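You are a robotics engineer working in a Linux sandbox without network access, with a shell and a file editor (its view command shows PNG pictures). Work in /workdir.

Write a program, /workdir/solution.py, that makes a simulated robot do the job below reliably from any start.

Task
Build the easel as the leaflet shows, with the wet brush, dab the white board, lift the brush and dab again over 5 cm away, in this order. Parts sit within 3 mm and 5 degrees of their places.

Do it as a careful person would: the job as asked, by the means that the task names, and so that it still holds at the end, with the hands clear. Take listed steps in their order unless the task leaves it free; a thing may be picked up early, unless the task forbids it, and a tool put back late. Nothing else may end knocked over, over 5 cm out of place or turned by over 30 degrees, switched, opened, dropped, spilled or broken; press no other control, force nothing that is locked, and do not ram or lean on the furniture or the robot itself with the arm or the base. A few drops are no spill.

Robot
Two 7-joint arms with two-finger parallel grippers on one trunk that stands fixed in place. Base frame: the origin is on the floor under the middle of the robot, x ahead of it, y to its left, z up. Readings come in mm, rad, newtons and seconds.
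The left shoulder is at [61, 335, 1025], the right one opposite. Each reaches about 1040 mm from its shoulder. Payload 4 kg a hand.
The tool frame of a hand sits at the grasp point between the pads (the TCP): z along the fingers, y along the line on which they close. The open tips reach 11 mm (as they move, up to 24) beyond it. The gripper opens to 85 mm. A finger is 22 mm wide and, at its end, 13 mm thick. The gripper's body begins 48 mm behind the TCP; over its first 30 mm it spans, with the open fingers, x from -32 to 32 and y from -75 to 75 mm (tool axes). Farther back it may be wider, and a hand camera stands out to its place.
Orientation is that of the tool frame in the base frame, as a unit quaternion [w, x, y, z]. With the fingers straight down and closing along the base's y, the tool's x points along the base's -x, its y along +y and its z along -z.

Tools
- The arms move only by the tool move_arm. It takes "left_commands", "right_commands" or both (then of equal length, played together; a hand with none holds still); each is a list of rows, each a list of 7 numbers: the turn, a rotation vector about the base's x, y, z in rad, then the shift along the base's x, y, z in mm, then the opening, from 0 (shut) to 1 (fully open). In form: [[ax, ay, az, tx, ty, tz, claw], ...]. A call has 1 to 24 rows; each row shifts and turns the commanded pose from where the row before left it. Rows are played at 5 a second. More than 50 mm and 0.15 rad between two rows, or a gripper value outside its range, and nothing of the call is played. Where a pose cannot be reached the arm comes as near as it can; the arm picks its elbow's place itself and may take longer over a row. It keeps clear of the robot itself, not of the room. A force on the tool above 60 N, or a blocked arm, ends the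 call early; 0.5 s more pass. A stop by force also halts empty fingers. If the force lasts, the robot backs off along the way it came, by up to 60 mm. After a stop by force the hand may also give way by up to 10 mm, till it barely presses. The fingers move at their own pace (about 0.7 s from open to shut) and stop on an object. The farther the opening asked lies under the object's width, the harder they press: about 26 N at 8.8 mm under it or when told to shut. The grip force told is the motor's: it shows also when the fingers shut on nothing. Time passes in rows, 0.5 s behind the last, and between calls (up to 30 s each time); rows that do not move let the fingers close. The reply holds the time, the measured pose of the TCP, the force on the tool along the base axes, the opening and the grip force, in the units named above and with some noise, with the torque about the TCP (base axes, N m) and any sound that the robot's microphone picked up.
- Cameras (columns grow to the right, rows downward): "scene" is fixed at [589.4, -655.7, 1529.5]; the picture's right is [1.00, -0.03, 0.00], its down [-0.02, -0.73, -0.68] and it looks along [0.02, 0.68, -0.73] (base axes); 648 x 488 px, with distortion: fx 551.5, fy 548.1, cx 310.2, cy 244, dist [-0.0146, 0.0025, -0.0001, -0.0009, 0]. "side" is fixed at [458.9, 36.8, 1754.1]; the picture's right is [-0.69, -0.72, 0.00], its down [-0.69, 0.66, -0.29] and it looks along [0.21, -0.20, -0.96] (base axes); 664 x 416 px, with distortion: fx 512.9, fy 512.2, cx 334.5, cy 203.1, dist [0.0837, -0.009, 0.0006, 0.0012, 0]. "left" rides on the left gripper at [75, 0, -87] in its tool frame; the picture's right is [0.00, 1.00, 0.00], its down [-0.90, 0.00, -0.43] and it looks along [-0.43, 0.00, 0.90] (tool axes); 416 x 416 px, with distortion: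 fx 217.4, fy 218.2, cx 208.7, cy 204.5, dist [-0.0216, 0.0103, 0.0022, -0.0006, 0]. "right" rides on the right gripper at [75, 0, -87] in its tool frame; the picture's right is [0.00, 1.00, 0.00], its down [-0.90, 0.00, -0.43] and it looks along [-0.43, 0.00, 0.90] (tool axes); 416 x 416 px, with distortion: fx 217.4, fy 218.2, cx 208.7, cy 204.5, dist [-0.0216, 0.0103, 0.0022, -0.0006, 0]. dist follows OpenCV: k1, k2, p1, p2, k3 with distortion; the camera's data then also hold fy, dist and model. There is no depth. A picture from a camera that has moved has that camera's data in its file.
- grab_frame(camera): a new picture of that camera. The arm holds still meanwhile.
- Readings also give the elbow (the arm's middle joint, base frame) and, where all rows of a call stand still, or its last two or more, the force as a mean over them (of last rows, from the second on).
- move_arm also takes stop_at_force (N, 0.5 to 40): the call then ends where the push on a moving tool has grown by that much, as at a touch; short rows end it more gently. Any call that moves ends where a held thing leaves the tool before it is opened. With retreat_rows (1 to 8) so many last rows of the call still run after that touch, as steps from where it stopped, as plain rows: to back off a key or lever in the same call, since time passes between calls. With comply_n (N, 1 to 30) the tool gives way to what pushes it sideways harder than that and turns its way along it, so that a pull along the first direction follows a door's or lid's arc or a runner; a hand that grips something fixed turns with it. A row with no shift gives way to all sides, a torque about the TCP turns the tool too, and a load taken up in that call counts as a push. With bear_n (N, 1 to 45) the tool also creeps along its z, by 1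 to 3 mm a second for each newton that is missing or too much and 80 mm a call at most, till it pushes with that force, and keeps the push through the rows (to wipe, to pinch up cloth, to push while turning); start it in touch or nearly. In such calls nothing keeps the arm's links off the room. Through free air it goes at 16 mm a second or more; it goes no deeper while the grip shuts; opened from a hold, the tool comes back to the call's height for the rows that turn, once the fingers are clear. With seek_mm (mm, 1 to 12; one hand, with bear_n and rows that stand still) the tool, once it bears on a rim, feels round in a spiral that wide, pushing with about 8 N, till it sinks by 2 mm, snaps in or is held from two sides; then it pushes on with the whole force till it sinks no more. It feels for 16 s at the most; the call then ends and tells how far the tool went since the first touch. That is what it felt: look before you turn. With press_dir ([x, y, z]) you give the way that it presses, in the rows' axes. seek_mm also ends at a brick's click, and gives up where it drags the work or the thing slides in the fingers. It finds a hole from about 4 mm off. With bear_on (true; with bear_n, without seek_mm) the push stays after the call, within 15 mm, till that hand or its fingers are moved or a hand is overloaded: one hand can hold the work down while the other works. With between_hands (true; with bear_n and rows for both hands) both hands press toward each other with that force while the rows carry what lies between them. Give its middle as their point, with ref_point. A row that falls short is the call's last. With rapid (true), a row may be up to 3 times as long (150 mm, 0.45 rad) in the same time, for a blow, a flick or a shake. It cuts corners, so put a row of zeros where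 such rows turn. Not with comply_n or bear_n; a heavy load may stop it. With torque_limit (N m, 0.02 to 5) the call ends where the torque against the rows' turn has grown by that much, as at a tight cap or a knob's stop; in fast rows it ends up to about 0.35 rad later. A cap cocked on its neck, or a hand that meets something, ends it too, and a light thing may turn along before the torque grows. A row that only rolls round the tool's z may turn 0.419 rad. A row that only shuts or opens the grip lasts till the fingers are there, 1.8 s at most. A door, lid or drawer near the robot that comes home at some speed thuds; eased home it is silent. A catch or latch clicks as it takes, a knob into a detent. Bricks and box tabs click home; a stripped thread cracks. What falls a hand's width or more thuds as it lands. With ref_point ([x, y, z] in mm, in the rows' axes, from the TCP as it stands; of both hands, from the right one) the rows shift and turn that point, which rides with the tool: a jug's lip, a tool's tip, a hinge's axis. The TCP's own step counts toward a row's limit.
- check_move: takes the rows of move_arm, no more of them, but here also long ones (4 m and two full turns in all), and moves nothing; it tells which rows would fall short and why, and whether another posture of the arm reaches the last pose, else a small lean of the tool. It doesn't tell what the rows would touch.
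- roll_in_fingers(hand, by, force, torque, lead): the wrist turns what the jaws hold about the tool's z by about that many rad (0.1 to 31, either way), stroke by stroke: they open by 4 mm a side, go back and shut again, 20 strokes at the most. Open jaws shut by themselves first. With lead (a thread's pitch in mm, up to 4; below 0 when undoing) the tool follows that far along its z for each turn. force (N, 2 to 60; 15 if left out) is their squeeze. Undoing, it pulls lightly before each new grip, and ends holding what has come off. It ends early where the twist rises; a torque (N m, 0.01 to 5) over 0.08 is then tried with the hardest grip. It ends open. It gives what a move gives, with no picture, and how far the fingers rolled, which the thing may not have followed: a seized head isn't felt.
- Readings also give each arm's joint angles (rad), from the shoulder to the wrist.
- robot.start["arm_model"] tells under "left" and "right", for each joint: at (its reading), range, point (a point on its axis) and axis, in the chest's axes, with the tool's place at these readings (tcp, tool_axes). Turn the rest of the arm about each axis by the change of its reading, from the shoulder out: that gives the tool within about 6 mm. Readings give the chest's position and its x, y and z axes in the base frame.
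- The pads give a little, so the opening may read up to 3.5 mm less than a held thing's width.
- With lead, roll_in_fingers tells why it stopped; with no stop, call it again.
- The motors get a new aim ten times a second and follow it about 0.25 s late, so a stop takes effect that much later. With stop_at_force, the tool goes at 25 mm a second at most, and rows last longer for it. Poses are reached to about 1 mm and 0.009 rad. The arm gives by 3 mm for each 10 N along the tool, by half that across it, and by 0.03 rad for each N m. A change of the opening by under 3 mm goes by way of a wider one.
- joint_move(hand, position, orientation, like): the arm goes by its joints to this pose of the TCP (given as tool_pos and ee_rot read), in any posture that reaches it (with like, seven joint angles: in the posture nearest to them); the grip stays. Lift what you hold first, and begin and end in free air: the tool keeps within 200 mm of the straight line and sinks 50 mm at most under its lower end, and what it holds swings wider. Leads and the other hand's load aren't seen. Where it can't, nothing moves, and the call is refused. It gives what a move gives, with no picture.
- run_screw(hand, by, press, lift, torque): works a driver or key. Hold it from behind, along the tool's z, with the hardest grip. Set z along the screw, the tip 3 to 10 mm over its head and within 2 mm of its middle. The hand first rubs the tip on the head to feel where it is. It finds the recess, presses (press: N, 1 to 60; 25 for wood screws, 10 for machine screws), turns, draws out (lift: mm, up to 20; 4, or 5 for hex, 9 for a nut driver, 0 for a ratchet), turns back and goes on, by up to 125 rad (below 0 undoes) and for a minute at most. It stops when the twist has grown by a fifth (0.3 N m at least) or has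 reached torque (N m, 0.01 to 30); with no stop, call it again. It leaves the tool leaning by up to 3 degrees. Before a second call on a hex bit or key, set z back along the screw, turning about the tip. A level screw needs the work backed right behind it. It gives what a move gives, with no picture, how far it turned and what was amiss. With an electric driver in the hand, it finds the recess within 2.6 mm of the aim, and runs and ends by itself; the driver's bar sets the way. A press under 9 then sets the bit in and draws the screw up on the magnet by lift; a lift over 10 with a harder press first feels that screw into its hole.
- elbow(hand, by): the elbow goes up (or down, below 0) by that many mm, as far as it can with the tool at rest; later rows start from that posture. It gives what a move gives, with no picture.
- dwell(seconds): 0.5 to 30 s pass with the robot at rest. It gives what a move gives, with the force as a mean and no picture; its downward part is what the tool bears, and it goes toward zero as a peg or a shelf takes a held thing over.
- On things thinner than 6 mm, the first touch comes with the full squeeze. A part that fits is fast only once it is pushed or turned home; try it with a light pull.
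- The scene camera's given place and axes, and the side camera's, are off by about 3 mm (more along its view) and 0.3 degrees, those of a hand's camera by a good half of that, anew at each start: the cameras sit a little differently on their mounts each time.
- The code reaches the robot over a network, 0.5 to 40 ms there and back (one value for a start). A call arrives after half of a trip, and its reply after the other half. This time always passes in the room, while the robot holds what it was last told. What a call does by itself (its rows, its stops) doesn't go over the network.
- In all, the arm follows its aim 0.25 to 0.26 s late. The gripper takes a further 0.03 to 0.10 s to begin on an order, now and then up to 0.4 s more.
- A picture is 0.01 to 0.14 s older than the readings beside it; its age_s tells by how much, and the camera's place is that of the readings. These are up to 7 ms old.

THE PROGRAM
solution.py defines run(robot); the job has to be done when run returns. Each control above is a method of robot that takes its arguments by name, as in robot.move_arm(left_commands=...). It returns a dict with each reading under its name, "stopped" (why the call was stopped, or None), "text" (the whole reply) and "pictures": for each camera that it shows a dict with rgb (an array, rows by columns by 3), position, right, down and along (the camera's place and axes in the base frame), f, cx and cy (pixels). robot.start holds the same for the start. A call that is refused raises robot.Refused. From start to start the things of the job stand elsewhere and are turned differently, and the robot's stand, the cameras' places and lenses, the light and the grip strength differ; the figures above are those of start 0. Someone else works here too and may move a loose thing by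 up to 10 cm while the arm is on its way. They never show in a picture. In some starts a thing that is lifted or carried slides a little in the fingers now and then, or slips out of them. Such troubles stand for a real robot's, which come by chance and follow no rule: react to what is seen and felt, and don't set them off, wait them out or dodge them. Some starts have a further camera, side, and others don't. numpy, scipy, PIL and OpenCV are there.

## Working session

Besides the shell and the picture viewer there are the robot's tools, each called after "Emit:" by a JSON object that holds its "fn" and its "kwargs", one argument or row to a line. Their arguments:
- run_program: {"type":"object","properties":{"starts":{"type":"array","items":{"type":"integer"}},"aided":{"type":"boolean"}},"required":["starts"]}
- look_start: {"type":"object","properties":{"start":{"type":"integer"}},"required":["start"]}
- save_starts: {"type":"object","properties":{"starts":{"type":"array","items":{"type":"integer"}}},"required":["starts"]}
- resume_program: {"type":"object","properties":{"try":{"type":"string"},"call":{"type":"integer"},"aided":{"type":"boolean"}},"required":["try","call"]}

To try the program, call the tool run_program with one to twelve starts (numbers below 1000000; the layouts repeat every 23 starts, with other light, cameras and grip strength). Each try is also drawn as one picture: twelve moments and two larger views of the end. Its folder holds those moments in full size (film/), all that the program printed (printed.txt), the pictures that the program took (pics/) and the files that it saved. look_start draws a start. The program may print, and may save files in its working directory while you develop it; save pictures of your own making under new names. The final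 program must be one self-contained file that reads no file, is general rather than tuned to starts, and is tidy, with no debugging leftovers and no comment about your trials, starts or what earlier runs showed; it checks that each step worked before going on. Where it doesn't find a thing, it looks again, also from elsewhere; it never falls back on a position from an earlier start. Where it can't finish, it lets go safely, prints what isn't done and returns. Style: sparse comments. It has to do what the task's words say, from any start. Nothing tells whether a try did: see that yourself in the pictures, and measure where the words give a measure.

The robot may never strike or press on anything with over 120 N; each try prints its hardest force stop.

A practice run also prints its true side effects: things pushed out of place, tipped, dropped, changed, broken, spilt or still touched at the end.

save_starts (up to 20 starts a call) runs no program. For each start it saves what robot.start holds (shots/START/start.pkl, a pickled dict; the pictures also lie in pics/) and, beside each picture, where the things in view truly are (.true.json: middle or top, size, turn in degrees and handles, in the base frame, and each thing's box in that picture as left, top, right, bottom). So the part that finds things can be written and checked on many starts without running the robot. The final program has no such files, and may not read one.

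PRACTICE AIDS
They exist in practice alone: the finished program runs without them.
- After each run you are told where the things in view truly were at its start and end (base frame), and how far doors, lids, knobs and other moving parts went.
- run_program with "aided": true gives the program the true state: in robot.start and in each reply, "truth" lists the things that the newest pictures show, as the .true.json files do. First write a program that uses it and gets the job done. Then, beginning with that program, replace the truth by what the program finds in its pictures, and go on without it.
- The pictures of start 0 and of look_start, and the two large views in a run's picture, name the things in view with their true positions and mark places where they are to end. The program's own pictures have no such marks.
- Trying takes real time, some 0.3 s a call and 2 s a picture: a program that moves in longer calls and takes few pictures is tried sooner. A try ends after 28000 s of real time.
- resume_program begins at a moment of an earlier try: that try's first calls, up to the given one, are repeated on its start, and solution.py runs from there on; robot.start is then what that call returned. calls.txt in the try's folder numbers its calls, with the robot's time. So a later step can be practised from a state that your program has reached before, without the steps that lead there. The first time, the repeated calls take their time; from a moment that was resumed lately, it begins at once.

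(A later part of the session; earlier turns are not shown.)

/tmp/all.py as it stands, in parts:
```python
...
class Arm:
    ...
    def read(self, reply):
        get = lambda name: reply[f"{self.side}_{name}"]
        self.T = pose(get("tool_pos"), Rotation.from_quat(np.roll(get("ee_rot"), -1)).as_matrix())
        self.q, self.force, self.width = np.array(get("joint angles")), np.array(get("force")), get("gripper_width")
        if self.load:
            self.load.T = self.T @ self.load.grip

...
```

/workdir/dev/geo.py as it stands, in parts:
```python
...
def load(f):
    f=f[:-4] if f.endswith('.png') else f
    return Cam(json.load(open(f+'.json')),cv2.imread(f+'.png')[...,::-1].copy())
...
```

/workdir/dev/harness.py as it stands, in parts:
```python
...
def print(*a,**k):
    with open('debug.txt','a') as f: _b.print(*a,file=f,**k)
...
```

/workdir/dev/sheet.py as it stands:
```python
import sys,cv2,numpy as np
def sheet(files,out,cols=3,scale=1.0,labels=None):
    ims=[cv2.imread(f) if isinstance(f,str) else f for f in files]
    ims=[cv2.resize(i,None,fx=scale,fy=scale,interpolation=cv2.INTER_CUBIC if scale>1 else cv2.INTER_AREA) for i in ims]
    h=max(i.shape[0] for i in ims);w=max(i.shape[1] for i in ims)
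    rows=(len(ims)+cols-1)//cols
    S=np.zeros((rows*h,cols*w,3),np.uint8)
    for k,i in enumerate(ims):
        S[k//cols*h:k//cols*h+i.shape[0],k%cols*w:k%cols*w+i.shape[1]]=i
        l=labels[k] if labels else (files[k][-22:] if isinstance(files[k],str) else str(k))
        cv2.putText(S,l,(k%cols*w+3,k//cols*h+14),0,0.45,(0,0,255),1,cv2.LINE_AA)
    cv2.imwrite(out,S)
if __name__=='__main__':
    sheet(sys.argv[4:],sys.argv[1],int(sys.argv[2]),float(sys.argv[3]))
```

```bash
cd /workdir; cat /tmp/marks.py; echo ------; cat dev/off.py; echo ------; cat dev/harness.py; echo -----; cat dev/plan.py; cat dev/all.sh; ls runs | tail -30; df -h . | tail -1
```

```text
exec(open('/workdir/dev/off.py').read())
import re
S=[]
for d in sorted(glob.glob('/workdir/runs/04[012]*')):
    run=os.path.basename(d);txt=open(d+'/debug.txt').read();marks=dict(re.findall(r'== (\w+) call (\d+)',txt))
    if 'board' not in marks: continue
    job=loadjob(run+'/state_board.pkl');w=job.world;log=pickle.load(open(d+'/log.pkl','rb'))
    dabs=[i for i,(c,k,r) in enumerate(log) if i>int(marks['board']) and k.get('stop_at_force')==2][:6]
    for n,i in enumerate(dabs):
      across=-35 if 'd0' not in marks or i<=int(marks['d0']) else 35
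      side=next(iter(log[i+2][2].get('pictures',{})),None)
      if side is None: continue
      before=max(j for j in range(i-8,i) if log[j][0]=='grab_frame' and side in log[j][2]['pictures'])
      for j,tag in((before,'b'),(i+2,'a')):
        r=log[j][2]
        for a in w.arms: a.read(r)
        v=View(r['pictures'][side],w.cameras[side],w);steps=np.arange(-20,20.1,.5);P=apply(job.foot.T@BOARD_PLACE,lattice(-2.3,across+steps,DAB_HEIGHT+steps));px=v.project(P)
        S.append((run[-2:],n,tag,sample(v.rgb,px).reshape(81,81,3),sample(v.free,px).reshape(81,81),sample(np.float32(r['pictures'][side]['rgb']),px).reshape(81,81,3)))
pickle.dump(S,open('/tmp/marks.pkl','wb'))
ims=[]
for run,n,tag,rgb,free,raw in S:
    if tag=='a':
        im=np.uint8(raw.transpose(1,0,2)[::-1,:,::-1]).copy();cv2.putText(im,f'{run}.{n}',(1,10),0,.35,(0,0,255));ims.append(im)
while len(ims)%15: ims.append(ims[0]*0)
cv2.imwrite('/workdir/out/p.png',np.vstack([np.hstack(ims[i:i+15]) for i in range(0,len(ims),15)]))
------
# offline harness: rebuild Views from a run's log.pkl
import sys,pickle,glob,time,os
sys.path.insert(0,'/workdir/dev')
from sheet import sheet
open('/tmp/all.py','w').write(''.join(open(f).read() for f in sorted(glob.glob('/workdir/src/*.py'))));exec(compile(open('/tmp/all.py').read(),'/tmp/all.py','exec'))
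np.set_printoptions(precision=2,suppress=True,linewidth=200)
class R0:
    def __init__(s,start): s.start=start
if 'World' not in globals():
  class World:
    def __init__(s,robot):
        s.things=[];s.table=740.
        s.arms=[Arm(robot,k,s) for k in ('left','right')];s.arms[0].other,s.arms[1].other=s.arms[::-1]
        s.cameras={'left':Camera(.2,2),'right':Camera(.2,2),'scene':Camera(.3,3),'side':Camera(.3,3)}
def replay(run):
    run=glob.glob(f'/workdir/runs/{run}*')[0]
    log=pickle.load(open(run+'/log.pkl','rb'));w=World(R0(log[0][2]));V=[];truth={}
    for i,(n,k,r) in enumerate(log):
        if 'left_tool_pos' in r:
            for a in w.arms: a.read(r)
        for t in r.get('truth',[]): truth[(t['name'],tuple(t['centre']))]=t
        if n in('grab_frame','start'):
            for c,p in r['pictures'].items():
                if n=='start' and c in('left','right'): continue
                v=View(p,w.cameras[c],w);v.name=c;v.i=i;v.raw=p['rgb'];V.append(v)
    T={}
    for (n,c),t in truth.items(): T.setdefault(n,[]).append(t)
    return w,V,T,log
def P(t,z,d=0): return flat(*t['centre'][:2],z,(t['yaw']+d)*DEG)
def xyz(T): return np.r_[T[:3,3],yaw_of(T)/DEG,rotvec(turn(-Z*yaw_of(T))[:3,:3]@T[:3,:3])[:2]/DEG]
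def draw(v,things,k=4,pad=12,reach=2,others=None,size=None):
    pts=np.vstack([v.project(apply(v.place(t),t.shape.corners)) for t in things]);h,w=v.raw.shape[:2]
    a=np.clip(pts.min(0)-pad,0,(w-8,h-8)).astype(int);b=np.clip(pts.max(0)+pad,a+8,(w,h)).astype(int)
    if size: k=size/max(b-a)
    im=cv2.resize(v.raw[a[1]:b[1],a[0]:b[0],::-1],None,fx=k,fy=k,interpolation=cv2.INTER_CUBIC)
    for t in things:
        p,g,o,s,pl=v.edges(t,reach);s=s/pl
        if not len(p): continue
        u=v.project(p);n=unit(v.project(p+unit(g)*.1)-u)
        for ui,ni,oi,si in zip(u,n,o,s):
            q=((ui-a+.5)*k-.5)*16;cv2.circle(im,tuple(int(x) for x in q),20,(0,200,0) if si>.3 and abs(oi)<1 else (0,0,255),-1,cv2.LINE_AA,4)
    return im
def rect(v,T,ax,xr,yr,res,off=0,step=10):
    import geo
    xs=np.arange(xr[0],xr[1],res);ys=np.arange(yr[1],yr[0],-res);E=np.eye(3)
    Pn=xs[None,:,None]*E[ax[0]]+ys[:,None,None]*E[ax[1]]+off*E[3-ax[0]-ax[1]]
    uv=v.project(apply(T,Pn)).astype(np.float32)
    return geo.grid(cv2.remap(v.raw,uv[...,0],uv[...,1],cv2.INTER_CUBIC),xr,yr,res,step)[...,::-1].copy()
import json
def loadview(f,w):
    p=json.load(open(f[:-4]+'.json'));p['rgb']=cv2.imread(f)[...,::-1].copy();n=f[:-4].split('_')[-1]
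    arms,w.arms=w.arms,[];v=View(p,w.cameras[n],w);w.arms=arms;v.name=n;v.raw=p['rgb'];return v
def cal(run):
    w,V,T,log=replay(run);foot=Thing('foot',FOOT,P(T['easel foot'][-1],740));H=[v for v in V if v.name in('left','right')]
    fit([[foot]],H,np.array([.001,.001,.1,10,10,3]),[w.cameras['left'],w.cameras['right']]);w.things.append(foot)
    return w,H,T,foot
World.debug=[]
def groups(z=740):
    mk=lambda n,s,x,h:Thing(n,s,shift(x,0,z+h))
    return [[mk('foot',FOOT,0,0)],[mk('tray',TRAY,0,0),mk('c0',CHEEK,-42,6),mk('c1',CHEEK,0,6),mk('bar',BAR,42,9)],[mk('block',BLOCK,0,0),mk('board',BOARD,0,6)],[mk('rest',REST,0,0),mk('brush',BRUSH,0,28)]]
def hmap(w):
    im=cv2.applyColorMap(np.uint8(np.clip(w.heights*1.3+40*(w.heights>0),0,255)),cv2.COLORMAP_JET);im[w.heights==0]=255;im=cv2.resize(im,None,fx=4,fy=4,interpolation=0)
    for t in w.things:
        p=cv2.convexHull(np.int32(((apply(t.T,t.shape.corners)-w.origin)[:,[1,0]]/CELL+.5)*4));cv2.polylines(im,[p],True,(0,0,0),1)
    e=int(((w.edge-w.origin[0])/CELL+.5)*4);im[e]=0
    return im[::-1,::-1].copy()
def layout(s):
    import geo
    T=geo.truth(s)
    for o in (s+23,):
        if os.path.exists(f'/workdir/shots/{o}'):
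            for k,v in geo.truth(o).items(): T.setdefault(k,v)
    G=groups();carry(G[0],P(T['easel foot'][0],740))
    b=T['cross bar'][0] if 'cross bar' in T else None
    c=T['easel cheek'];yaw=c[0]['yaw'];c=max(c,key=lambda t:-t['centre'][1]);
    if len(T['easel cheek'])<2 and b: carry(G[1],P(b,740,-90)@shift(-42,0,0))
    else: carry(G[1],P(c,740)@shift(0,-1,0))
    carry(G[2],P(T['white board'][0],740,90));carry(G[3],P(T["wet brush"][0],740,-90))
    return G,T
def loadjob(f):
    "state pickle -> job (no robot)"
    g=globals()
    if '_U' not in g: exec(open('/workdir/dev/harness.py').read().split('def mark')[0].replace('def print(','def _dprint('),g)
    return undump(glob.glob('/workdir/runs/'+f)[0])
def rerun(job,run,lo=0,hi=9999,names=None):
    "views of a run's log, made with the job's world"
    log=pickle.load(open(glob.glob(f'/workdir/runs/{run}*')[0]+'/log.pkl','rb'));w=job.world;V=[]
    for i,(n,k,r) in enumerate(log):
        if i>hi: break
        if 'left_tool_pos' in r:
            for a in w.arms: a.read(r)
        if n=='grab_frame' and i>=lo:
            for c,p in r['pictures'].items():
                if names and c not in names: continue
                v=View(p,w.cameras[c],w);v.name=c;v.i=i;v.raw=p['rgb'];V.append(v)
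    return V,log
------

import pickle as _pk, time as _time, os as _os, glob as _glob, traceback as _tb
np.set_printoptions(precision=2,suppress=True,linewidth=200)
World.debug=[]
import builtins as _b
def print(*a,**k):
    with open('debug.txt','a') as f: _b.print(*a,file=f,**k)
class Spy:
    def __init__(s,r): s.r=r;s.start=r.start;s.Refused=r.Refused;s.log=[('start',{},r.start)];s.n=0;s.t=0
    def __getattr__(s,n):
        if n.startswith('__'): raise AttributeError(n)
        def f(**k):
            s.n+=1;r=getattr(s.r,n)(**k);s.log.append((n,k,r));s.t=r.get('t',s.t);return r
        return f
def xyz(T): return np.r_[T[:3,3],yaw_of(T)/DEG,rotvec(turn(-Z*yaw_of(T))[:3,:3]@T[:3,:3])[:2]/DEG]
_spy=None
_KINDS=dict(FOOT=FOOT,CHEEK=CHEEK,BAR=BAR,BOARD=BOARD,TRAY=TRAY,BLOCK=BLOCK,BRUSH=BRUSH,REST=REST,CHEEK_WAY=CHEEK_WAY,BAR_WAY=BAR_WAY,BOARD_WAY=BOARD_WAY,BRUSH_WAY=BRUSH_WAY)
class _P(_pk.Pickler):
    def persistent_id(s,o):
        if o is _spy: return 'robot'
        if isinstance(o,type) and globals().get(o.__name__) is o and o.__module__==Job.__module__: return 'c:'+o.__name__
        for k,v in _KINDS.items():
            if o is v: return 'c:'+k
    def reducer_override(s,o):
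        if type(o).__module__==Job.__module__ and not isinstance(o,type) and hasattr(o,'__dict__') and not callable(o): return object.__new__,(type(o),),o.__dict__
        return NotImplemented
class _U(_pk.Unpickler):
    def persistent_load(s,p): return _spy if p=='robot' else globals()[p[2:]]
def dump(o,name):
    with open(name+'.pkl','wb') as f: _P(f).dump(o)
Thing.lost=False
def undump(f): return _U(open(f,"rb")).load()
def mark(job,name):
    dump(job,'state_'+name);print(f'== {name} call {_spy.n} t {_spy.t:.0f} cpu {_time.process_time():.0f}',World.debug[:] or '');World.debug.clear()
def tr(name):
    for e in _spy.log[::-1]:
        t=[(t['centre'],t['yaw'],t['tilt']) for t in e[2].get('truth',[]) if t['name']==name]
        if t: return t
_look=World.look
_views=[]
def _keep(s,name):
    v=_look(s,name);v.name=name;v.i=_spy.n;v.raw=_spy.log[-1][2]['pictures'][name]['rgb'];return v
World.look=_keep
def run(robot):
    global _spy
    _spy=Spy(robot)
    try:
        if STATE:
            job=undump(_glob.glob('/workdir/runs/'+STATE)[0]);_spy.n=CALL
            if 'left_tool_pos' in robot.start:
                for a in job.world.arms: a.read(robot.start);a.aim=getattr(a,'aim',a.T)
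        else: job=Job(_spy)
        go(job)
    except Exception as e: print(_tb.format_exc());_b.print('FAIL',repr(e),'>'.join(f.name for f in _tb.extract_tb(e.__traceback__)[2:]))
    finally:
        _pk.dump(_spy.log,open('log.pkl','wb'));mark(job,'end')
_snaps=[]
_check_load=Job.check_load
def _snap_load(s,arm,views,*a,**k):
    w=s.world;all_=[s.foot,s.tray,*s.cheeks,s.bar,s.block,s.board,s.rest,s.brush]
    rec=dict(n=_spy.n,side=arm.side,thing=all_.index(arm.load),T=[t.T for t in all_],grip=arm.load.grip,views=[(v.i,v.name) for v in views],args=a,
             cams={n:(c.error,c.table_colour) for n,c in w.cameras.items()},table=w.table,edge=w.edge,lost=[t.lost for t in all_])
    r=_check_load(s,arm,views,*a,**k);rec['out']=arm.load.T;_snaps.append(rec);_pk.dump(_snaps,open('snaps.pkl','wb'));return r
Job.check_load=_snap_load
-----
exec(open('/workdir/dev/fake.py').read());quiet(())
for s in map(int,sys.argv[1:]):
    job=fake_job(s);w=job.world;t0=time.time();out=[];h=[0,t0]
    def after(n):
        out.append(f'{n}:{time.time()-h[1]:.0f}s/{w.robot.held-h[0]}');h[:]=w.robot.held,time.time()
    seat=job.seat
    def seat2(t,g): out.append(t.holder.side[0]);return seat(t,g)
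    job.seat=seat2
    try:
        for a in w.arms: job.park(a)
        whole(job,after)
    except Trouble as e: out.append(f'FAIL {e} '+'>'.join(f.name for f in traceback.extract_tb(e.__traceback__)[2:]));why(e)
    print(s,*out,w.robot.n,w.robot.rows,flush=True)
export OMP_NUM_THREADS=1 OPENBLAS_NUM_THREADS=1; f=$1; shift; A=("$@"); [ ${#A[@]} = 0 ] && A=($(seq 0 22)); h=$(( (${#A[@]}+1)/2 ))
(python $f ${A[@]:0:$h} > /tmp/o1 2>&1 & sleep 1; python $f ${A[@]:$h} > /tmp/o2 2>&1; wait); cat /tmp/o1 /tmp/o2
041_start45
041_start48
041_start49
041_start51
041_start55
041_start58
042_start46
042_start47
042_start50
042_start52
042_start53
042_start54
042_start56
042_start57
042_start59
042_start61
042_start64
042_start68
043_start100
043_start101
043_start102
043_start103
043_start104
043_start105
043_start106
043_start107
043_start108
043_start109
043_start110
043_start111
/dev/vda        252G   11G   71G  13% /
```

```bash
cd /workdir; for d in runs/042*; do echo $d; grep -E "^ +(dab|paint|mark|hold brush)" $d/debug.txt | cut -c1-90; done 2>&1 | head -130
```

```text
runs/042_start46
   hold brush right 42 0.4 0.0 11 [0.42 0.69 0.02 1.64 0.33 0.86 1.28]
   dab [ -0.09 -36.13  89.27] [-1.   1.1 -0.1]
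   paint 1.0 168 0.21 0.34
   mark [ -2.3  -32.99  89.77]
   dab [ 1.1  36.77 90.38] [-1.3 -0.5  0.2]
   paint 1.0 132 0.2 0.45
   mark [-2.3  40.02 91.97]
runs/042_start47
   hold brush right 42 0.6 0.0 11 [ 0.19  1.   -0.58  1.14  0.66  1.39  0.48]
   dab [ -0.31 -33.24  90.76] [ 0.   1.6 -0.4]
   paint 1.0 276 0.22 0.75
   mark [ -2.3  -33.23  91.36]
   dab [-0.98 37.77 90.96] [-1.   0.  -0.2]
   paint 1.0 270 0.2 0.77
   mark [-2.3  38.33 90.91]
runs/042_start50
   hold brush right 42 0.6 0.0 11 [ 0.35  0.84 -0.04  1.33  0.25  1.16  0.74]
   dab [ -0.76 -35.16  89.82] [-0.7  1.  -0.4]
   paint 1.0 169 0.18 0.55
   mark [ -2.3  -34.82  90.49]
   dab [-0.92 36.15 89.87] [-0.3  0.4  0.8]
   paint 1.0 189 0.15 0.65
   mark [-2.3  36.66 89.68]
runs/042_start52
   hold brush right 42 0.6 0.0 11 [ 0.07  0.92 -0.56  1.31  0.62  1.29  0.38]
   dab [ -0.31 -34.67  89.64] [-1.4  0.5  0.1]
   paint 1.0 124 0.18 0.3
   mark [ -2.3  -33.57  90.25]
   dab [-0.47 36.8  89.44] [-1.4 -0.4  0.1]
   paint 1.0 130 0.13 0.36
   mark [-2.3  37.95 91.17]
runs/042_start53
   hold brush right 26 0.9 0.0 11 [ 0.33  0.77  0.23  1.44 -0.19  0.95  1.35]
   dab [ -1.23 -35.95  91.65] [-0.4  0.5  0.5]
   paint 1.0 287 0.22 0.48
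   mark [ -2.3  -34.12  91.79]
   dab [-0.86 36.55 89.08] [-1.1  0.1  0. ]
   paint 1.0 294 0.21 0.77
   mark [-2.3  38.23 90.  ]
runs/042_start54
   hold brush right 10 1.4 0.0 11 [-0.41  0.77 -0.59  1.68  0.14  0.73  1.3 ]
   dab [ -1.51 -34.45  90.29] [-0.6 -0.5 -0.6]
   paint 1.0 285 0.2 0.35
   mark [ -2.3  -33.03  91.97]
   dab [-0.87 36.03 89.72] [-0.8  0.8  0. ]
   paint 1.0 296 0.2 0.49
   mark [-2.3  38.74 91.64]
runs/042_start56
   hold brush right 10 1.4 0.0 11 [ 0.47  0.74  0.45  1.64 -0.8   0.92  1.9 ]
   dab [ -0.71 -34.14  90.91] [-0.7 -0.5 -0.2]
   paint 1.0 25 0.18 0.23
   mark [ -2.3  -32.94  90.88]
   dab [-0.54 37.14 90.26] [-1.   0.4 -0.1]
   paint 1.0 204 0.18 0.42
   mark [-2.3  39.36 91.97]
runs/042_start57
   hold brush right 42 0.3 0.0 11 [ 0.05  0.75 -0.55  1.68  0.8   0.95  1.08]
   dab [ -0.61 -36.16  89.59] [-1.5 -0.1  0.9]
   paint 1.0 210 0.19 0.52
   mark [ -2.3  -35.66  90.76]
   dab [-1.62 34.95 90.01] [-0.9  0.4 -0.7]
   paint 1.0 124 0.18 0.5
   mark [-2.3  35.64 90.39]
runs/042_start59
   hold brush right 10 1.3 0.0 11 [-0.48  1.13 -1.2   1.46  0.8   1.1   0.97]
   dab [ -1.26 -35.87  88.78] [-0.5 -0.9  0.4]
   paint 1.0 270 0.2 0.45
   mark [ -2.3  -35.04  90.53]
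   dab [-0.59 35.26 92.29] [-0.6 -0.2 -0.4]
   paint 1.0 277 0.19 0.73
   mark [-2.3  37.24 92.91]
runs/042_start61
   hold brush right 26 0.8 0.0 11 [ 0.38  0.73  0.17  1.5  -0.14  0.93  1.72]
   dab [ -0.53 -35.52  89.05] [-0.6  0.8  0. ]
   paint 1.0 246 0.22 0.34
   mark [ -2.3  -33.11  90.29]
   dab [-1.   37.58 90.14] [-1.  -0.2 -0.6]
   paint 1.0 192 0.19 0.4
   mark [-2.3  40.04 91.95]
runs/042_start64
   hold brush right 42 0.5 0.0 11 [ 0.02  0.87 -0.47  1.38  0.66  1.16  0.85]
   dab [ -0.9  -34.72  88.26] [-1.1  1.   0.6]
   paint 1.0 292 0.22 0.55
   mark [ -2.3  -33.13  88.53]
   dab [-1.13 37.46 90.56] [-1.   0.3 -0.1]
   paint 1.0 112 0.2 0.53
   mark [-2.3  38.61 89.38]
runs/042_start68
   hold brush right 42 0.5 0.0 11 [ 0.09  0.94 -0.66  1.31  0.77  1.28  0.65]
   dab [ -0.97 -35.59  91.04] [-0.2 -0.4  0.6]
   paint 1.0 237 0.19 0.37
   mark [ -2.3  -33.36  91.99]
   dab [-1.08 36.32 89.74] [0.5 0.2 0. ]
   paint 1.0 170 0.15 0.47
   mark [-2.3  38.68 90.35]
```

```bash
cd /workdir; python - <<'E'
s=open('/tmp/marks.py').read()
s=s.replace("for a in w.arms: a.read(r)","for a in w.arms: a.read(next(log[m][2] for m in range(j,0,-1) if 'left_tool_pos' in log[m][2]))")
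open('/tmp/marks.py','w').write(s)
E
time python /tmp/marks.py; cat dev/fake.py
```

```text
# kinematic stand-in for the robot: planning checks without pictures
exec(open('/workdir/dev/off.py').read())
import geo,traceback
class Fake:
    Refused=ValueError
    def __init__(s,start):
        s.start=start;s.n=0;s.rows=0;s.held=0;s.thick=0
        s.ch={k:Chain(start,k) for k in('left','right')};s.q={k:np.array(start[k+'_joint angles']) for k in s.ch};s.w={k:85. for k in s.ch}
    def reply(s):
        s.n+=1;r={'stopped':None}
        for k,c in s.ch.items():
            T=c.forward(s.q[k])[0];r.update({k+'_tool_pos':T[:3,3],k+'_ee_rot':np.roll(Rotation.from_matrix(T[:3,:3]).as_quat(),1),k+'_joint angles':s.q[k],k+'_force':np.zeros(3),k+'_gripper_width':s.w[k]})
        return r
    def move_arm(s,ref_point=None,**k):
        ref=None if ref_point is None else s.ch['right'].forward(s.q['right'])[0][:3,3]+ref_point
        for a,c in s.ch.items():
            T=c.forward(s.q[a])[0];p=ref
            for row in k.get(a+'_commands',[]):
                row=np.array(row);s.rows+=1;s.held+=row[6]==0 and not k.get('between_hands') and s.thick>0
                assert np.linalg.norm(row[:3])<=.15 and np.linalg.norm(row[3:6])<=50 and 0<=row[6]<=1,row
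                T=shift(row[3:6])@turn(row[:3],T[:3,3] if p is None else p)@T
                if p is not None: p=p+row[3:6]
                for _ in range(4): s.q[a]=c.step(s.q[a],T)[0]
                s.w[a]=max(row[6]*85,s.thick)
        return s.reply()
    def joint_move(s,hand,position,orientation,like): s.q[hand]=np.array(like);_print('  JOINT MOVE');return s.reply()
    def dwell(s,**k): return s.reply()
    def elbow(s,hand,by):
        c=s.ch[hand];T=c.forward(s.q[hand])[0];qq=c.solve([T])[0][0];q=s.q[hand]
        for _ in range(30): q=c.step(q,T,.2*(qq-q))[0]
        for _ in range(3): q=c.step(q,T)[0]
        s.q[hand]=q;return s.reply()
def fake_job(s):
    st=pickle.load(open(f'/workdir/shots/{s}/start.pkl','rb'));rb=Fake(st);job=Job(rb);w=job.world;G,T=layout(s)
    for a,b in zip(sum(job.groups,[]),sum(G,[])): a.T=b.T
    w.things=sum(job.groups,[])
    cells=w.cells();H=np.zeros(w.size[:2])
    vs=[View(st['pictures'][c],w.cameras[c],w) for c in w.fixed];w.align(vs);w.map_clutter(vs)
    far=cells[:,:,0,0]>900;H[far]=w.heights[far]
    for n,L in T.items():
        if n in('easel foot','easel cheek','cross bar','white board','wet brush','brush rest','easel parts holder','white board holder','leaflet'): continue
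        for t in L:
            l=apply(inv(P(t,0)),cells[:,:,0]);m=(np.abs(l[...,0])<t['size'][0]/2+6)&(np.abs(l[...,1])<t['size'][1]/2+6);H[m]=np.maximum(H[m],t['foot_top_z'][1]-740+8)
    w.heights=H;w.room=distance_transform_edt(cells[...,2]-w.table>H[...,None])*CELL-CELL/2
    w.look=lambda n:None
    for n in('stayed','glance','sits_well','check_load','measure_grip','settle_in_slot','still_there'): setattr(job,n,lambda *a,**k:True)
    job.paint_mark=lambda v,a:np.array([0,a,0]);job.draw_bar_in=lambda *a:None
    shut=job.shut_on
    def shut2(arm,thing,hold):
        rb.thick=hold.span;return shut(arm,thing,hold)
    job.shut_on=shut2;job.misplacement=lambda *a:np.zeros(6)
    return job
_fit=fit
def fit(groups,views,*a,**k):
    return _fit(groups,views,*a,**k) if views and views[0] is not None else 1.0
_print=print
def quiet(keep=('hold',)):
    globals()['print']=lambda *a,**k:_print(*a,**k) if not(isinstance(a[0],str) and a[0].startswith('   ')) or any(x in a[0] for x in keep) else None
def whole(job,after=lambda n:None):
    for n,(_,f) in list(zip('survey foot c0 c1 bar board d0 d1 back check'.split(),job.steps()))[1:]:
        f();after(n)
def culprit(a,q):
    c,r=a.balls(q);w=a.world;d=w.clearance(c)-r;k=d.argmin()
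    who=min(w.things,key=lambda t:1e9 if t.holder else t.shape.clearance(apply(inv(t.T),c[k])))
    return f'{a.clearance(q):.0f} (room {d[k]:.0f} ball {k}/{len(d)} tool {apply(inv(a.chain.forward(q)[0]),c[k]).round()} near {who.name} {apply(inv(who.T),c[k]).round()})'
def why(e):
    tb=e.__traceback__;fr=None
    while tb:
        if tb.tb_frame.f_code.co_name=='plan': fr=tb.tb_frame
        tb=tb.tb_next
    if not fr: return
    L=dict(fr.f_locals);L['q']=L['easiest'][0];L['total']=L['easiest'][1]+L['costs'];a=L['self'];i=np.argmin(L['total']);q=L['q'][i];goal=L['goals'][i]
    _print('  here',culprit(a,a.q),a.q,'\n  goal',culprit(a,q),q,'strain',L['total'][i].round(1),'check',L['check'] and L['check'](i,q))
    if not np.isfinite(L['total'][i]): return
    free=a.free_test(q,L['margin'],0)
    _print('  ways',[len(a.ways_out(T,qq,free)[0]) for T,qq in((a.T,a.q),(goal,q))],end=' ')
    for p in itertools.islice(a.routes(goal,q,free),10):
        Q=a.chain.follow(a.q,p);_print('F' if Q is None else f'{a.clearance(Q).min():.0f}/{a.clearance(np.linspace(np.vstack([a.q,Q[:-1]]),Q,5)).min():.0f}',end=' ')
    _print()
real	0m21.412s
user	0m11.253s
sys	0m5.078s
```

View /workdir/out/p.png

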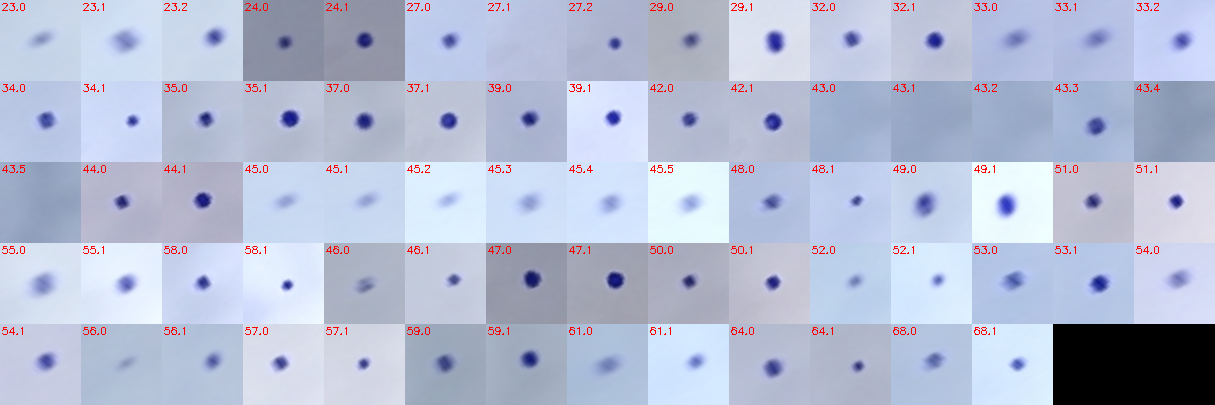

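```bash
cd /workdir; cat > /tmp/mf.py <<'E'
import pickle,numpy as np,cv2
S=pickle.load(open('/tmp/marks.pkl','rb'))
out={'a':[],'b':[]}
for run,n,tag,rgb,free,raw in S:
    p=rgb[8:-8,8:-8].copy()   # +-16 mm
    near=cv2.GaussianBlur(p,(0,0),3);far=np.median(p.reshape(-1,3),0)
    far2=cv2.GaussianBlur(p,(0,0),14)
    loss=1-near/far2
    s=np.minimum(loss[...,0],3*(loss[...,0]-loss[...,2]))[12:-12,12:-12]
    i=np.unravel_index(s.argmax(),s.shape)
    out[tag].append((run,n,s.max().round(3),loss[12:-12,12:-12][i].round(3),free.mean().round(2),i))
for t in 'ab':
    print(t)
    for o in sorted(out[t],key=lambda o:o[2])[:22] if t=='a' else sorted([o for o in out[t]],key=lambda o:-o[2])[:24]: print(o)
E
python /tmp/mf.py
```

```text
a
('27', 1, np.float32(0.011), array([0.016, 0.013, 0.013], dtype=float32), np.float32(1.0), (np.int64(0), np.int64(10)))
('43', 0, np.float32(0.015), array([0.015, 0.009, 0.008], dtype=float32), np.float32(1.0), (np.int64(40), np.int64(17)))
('43', 2, np.float32(0.016), array([0.016, 0.013, 0.011], dtype=float32), np.float32(1.0), (np.int64(40), np.int64(19)))
('43', 1, np.float32(0.019), array([0.019, 0.013, 0.011], dtype=float32), np.float32(1.0), (np.int64(40), np.int64(23)))
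('43', 5, np.float32(0.02), array([0.02 , 0.016, 0.013], dtype=float32), np.float32(1.0), (np.int64(40), np.int64(21)))
('43', 4, np.float32(0.024), array([0.024, 0.02 , 0.016], dtype=float32), np.float32(1.0), (np.int64(25), np.int64(11)))
('56', 0, np.float32(0.132), array([0.132, 0.13 , 0.078], dtype=float32), np.float32(1.0), (np.int64(25), np.int64(21)))
('45', 2, np.float32(0.18), array([0.18 , 0.17 , 0.062], dtype=float32), np.float32(1.0), (np.int64(23), np.int64(22)))
('45', 1, np.float32(0.187), array([0.187, 0.178, 0.089], dtype=float32), np.float32(1.0), (np.int64(23), np.int64(22)))
('45', 0, np.float32(0.19), array([0.19 , 0.179, 0.091], dtype=float32), np.float32(1.0), (np.int64(23), np.int64(21)))
('23', 0, np.float32(0.223), array([0.223, 0.214, 0.126], dtype=float32), np.float32(1.0), (np.int64(21), np.int64(21)))
('45', 3, np.float32(0.23), array([0.23 , 0.218, 0.113], dtype=float32), np.float32(1.0), (np.int64(23), np.int64(20)))
('45', 4, np.float32(0.249), array([0.249, 0.237, 0.115], dtype=float32), np.float32(1.0), (np.int64(23), np.int64(19)))
('45', 5, np.float32(0.258), array([0.258, 0.244, 0.082], dtype=float32), np.float32(1.0), (np.int64(22), np.int64(19)))
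('61', 0, np.float32(0.26), array([0.26 , 0.244, 0.122], dtype=float32), np.float32(1.0), (np.int64(21), np.int64(19)))
('52', 0, np.float32(0.262), array([0.262, 0.25 , 0.143], dtype=float32), np.float32(1.0), (np.int64(25), np.int64(22)))
('46', 0, np.float32(0.263), array([0.263, 0.253, 0.139], dtype=float32), np.float32(1.0), (np.int64(21), np.int64(17)))
('33', 1, np.float32(0.288), array([0.288, 0.281, 0.141], dtype=float32), np.float32(1.0), (np.int64(24), np.int64(22)))
('33', 0, np.float32(0.29), array([0.29 , 0.279, 0.146], dtype=float32), np.float32(1.0), (np.int64(24), np.int64(21)))
('23', 1, np.float32(0.306), array([0.306, 0.292, 0.147], dtype=float32), np.float32(1.0), (np.int64(25), np.int64(18)))
('54', 0, np.float32(0.33), array([0.33 , 0.324, 0.171], dtype=float32), np.float32(1.0), (np.int64(24), np.int64(24)))
('55', 0, np.float32(0.332), array([0.332, 0.317, 0.155], dtype=float32), np.float32(1.0), (np.int64(23), np.int64(19)))
b
('33', 1, np.float32(0.292), array([0.292, 0.283, 0.144], dtype=float32), np.float32(1.0), (np.int64(24), np.int64(22)))
('45', 5, np.float32(0.252), array([0.252, 0.236, 0.081], dtype=float32), np.float32(1.0), (np.int64(23), np.int64(19)))
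('45', 4, np.float32(0.245), array([0.245, 0.229, 0.113], dtype=float32), np.float32(1.0), (np.int64(22), np.int64(19)))
('23', 1, np.float32(0.218), array([0.218, 0.211, 0.122], dtype=float32), np.float32(1.0), (np.int64(21), np.int64(21)))
('45', 1, np.float32(0.198), array([0.198, 0.187, 0.099], dtype=float32), np.float32(1.0), (np.int64(23), np.int64(21)))
('45', 2, np.float32(0.191), array([0.191, 0.179, 0.09 ], dtype=float32), np.float32(1.0), (np.int64(23), np.int64(22)))
('45', 3, np.float32(0.188), array([0.188, 0.179, 0.092], dtype=float32), np.float32(1.0), (np.int64(23), np.int64(22)))
('43', 5, np.float32(0.024), array([0.024, 0.02 , 0.014], dtype=float32), np.float32(0.99), (np.int64(28), np.int64(8)))
('32', 0, np.float32(0.021), array([0.021, 0.017, 0.013], dtype=float32), np.float32(1.0), (np.int64(23), np.int64(2)))
('59', 1, np.float32(0.021), array([0.021, 0.013, 0.012], dtype=float32), np.float32(1.0), (np.int64(16), np.int64(12)))
('35', 0, np.float32(0.02), array([0.021, 0.018, 0.014], dtype=float32), np.float32(1.0), (np.int64(31), np.int64(5)))
('43', 1, np.float32(0.019), array([0.019, 0.015, 0.012], dtype=float32), np.float32(1.0), (np.int64(40), np.int64(28)))
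('24', 0, np.float32(0.018), array([0.018, 0.013, 0.012], dtype=float32), np.float32(1.0), (np.int64(4), np.int64(17)))
('43', 4, np.float32(0.018), array([0.018, 0.014, 0.011], dtype=float32), np.float32(0.94), (np.int64(27), np.int64(2)))
('58', 0, np.float32(0.018), array([0.018, 0.014, 0.012], dtype=float32), np.float32(1.0), (np.int64(17), np.int64(0)))
('58', 1, np.float32(0.018), array([0.029, 0.025, 0.023], dtype=float32), np.float32(1.0), (np.int64(0), np.int64(0)))
('43', 0, np.float32(0.017), array([0.018, 0.012, 0.012], dtype=float32), np.float32(1.0), (np.int64(40), np.int64(21)))
('32', 1, np.float32(0.016), array([0.016, 0.013, 0.009], dtype=float32), np.float32(1.0), (np.int64(32), np.int64(3)))
('43', 2, np.float32(0.016), array([0.016, 0.014, 0.01 ], dtype=float32), np.float32(1.0), (np.int64(40), np.int64(18)))
('43', 3, np.float32(0.016), array([0.016, 0.011, 0.008], dtype=float32), np.float32(1.0), (np.int64(40), np.int64(19)))
('27', 2, np.float32(0.015), array([0.015, 0.013, 0.01 ], dtype=float32), np.float32(1.0), (np.int64(9), np.int64(9)))
('37', 0, np.float32(0.015), array([0.018, 0.011, 0.012], dtype=float32), np.float32(1.0), (np.int64(40), np.int64(21)))
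('50', 0, np.float32(0.015), array([0.015, 0.012, 0.01 ], dtype=float32), np.float32(1.0), (np.int64(24), np.int64(4)))
('52', 1, np.float32(0.015), array([0.015, 0.013, 0.007], dtype=float32), np.float32(1.0), (np.int64(3), np.int64(0)))
```

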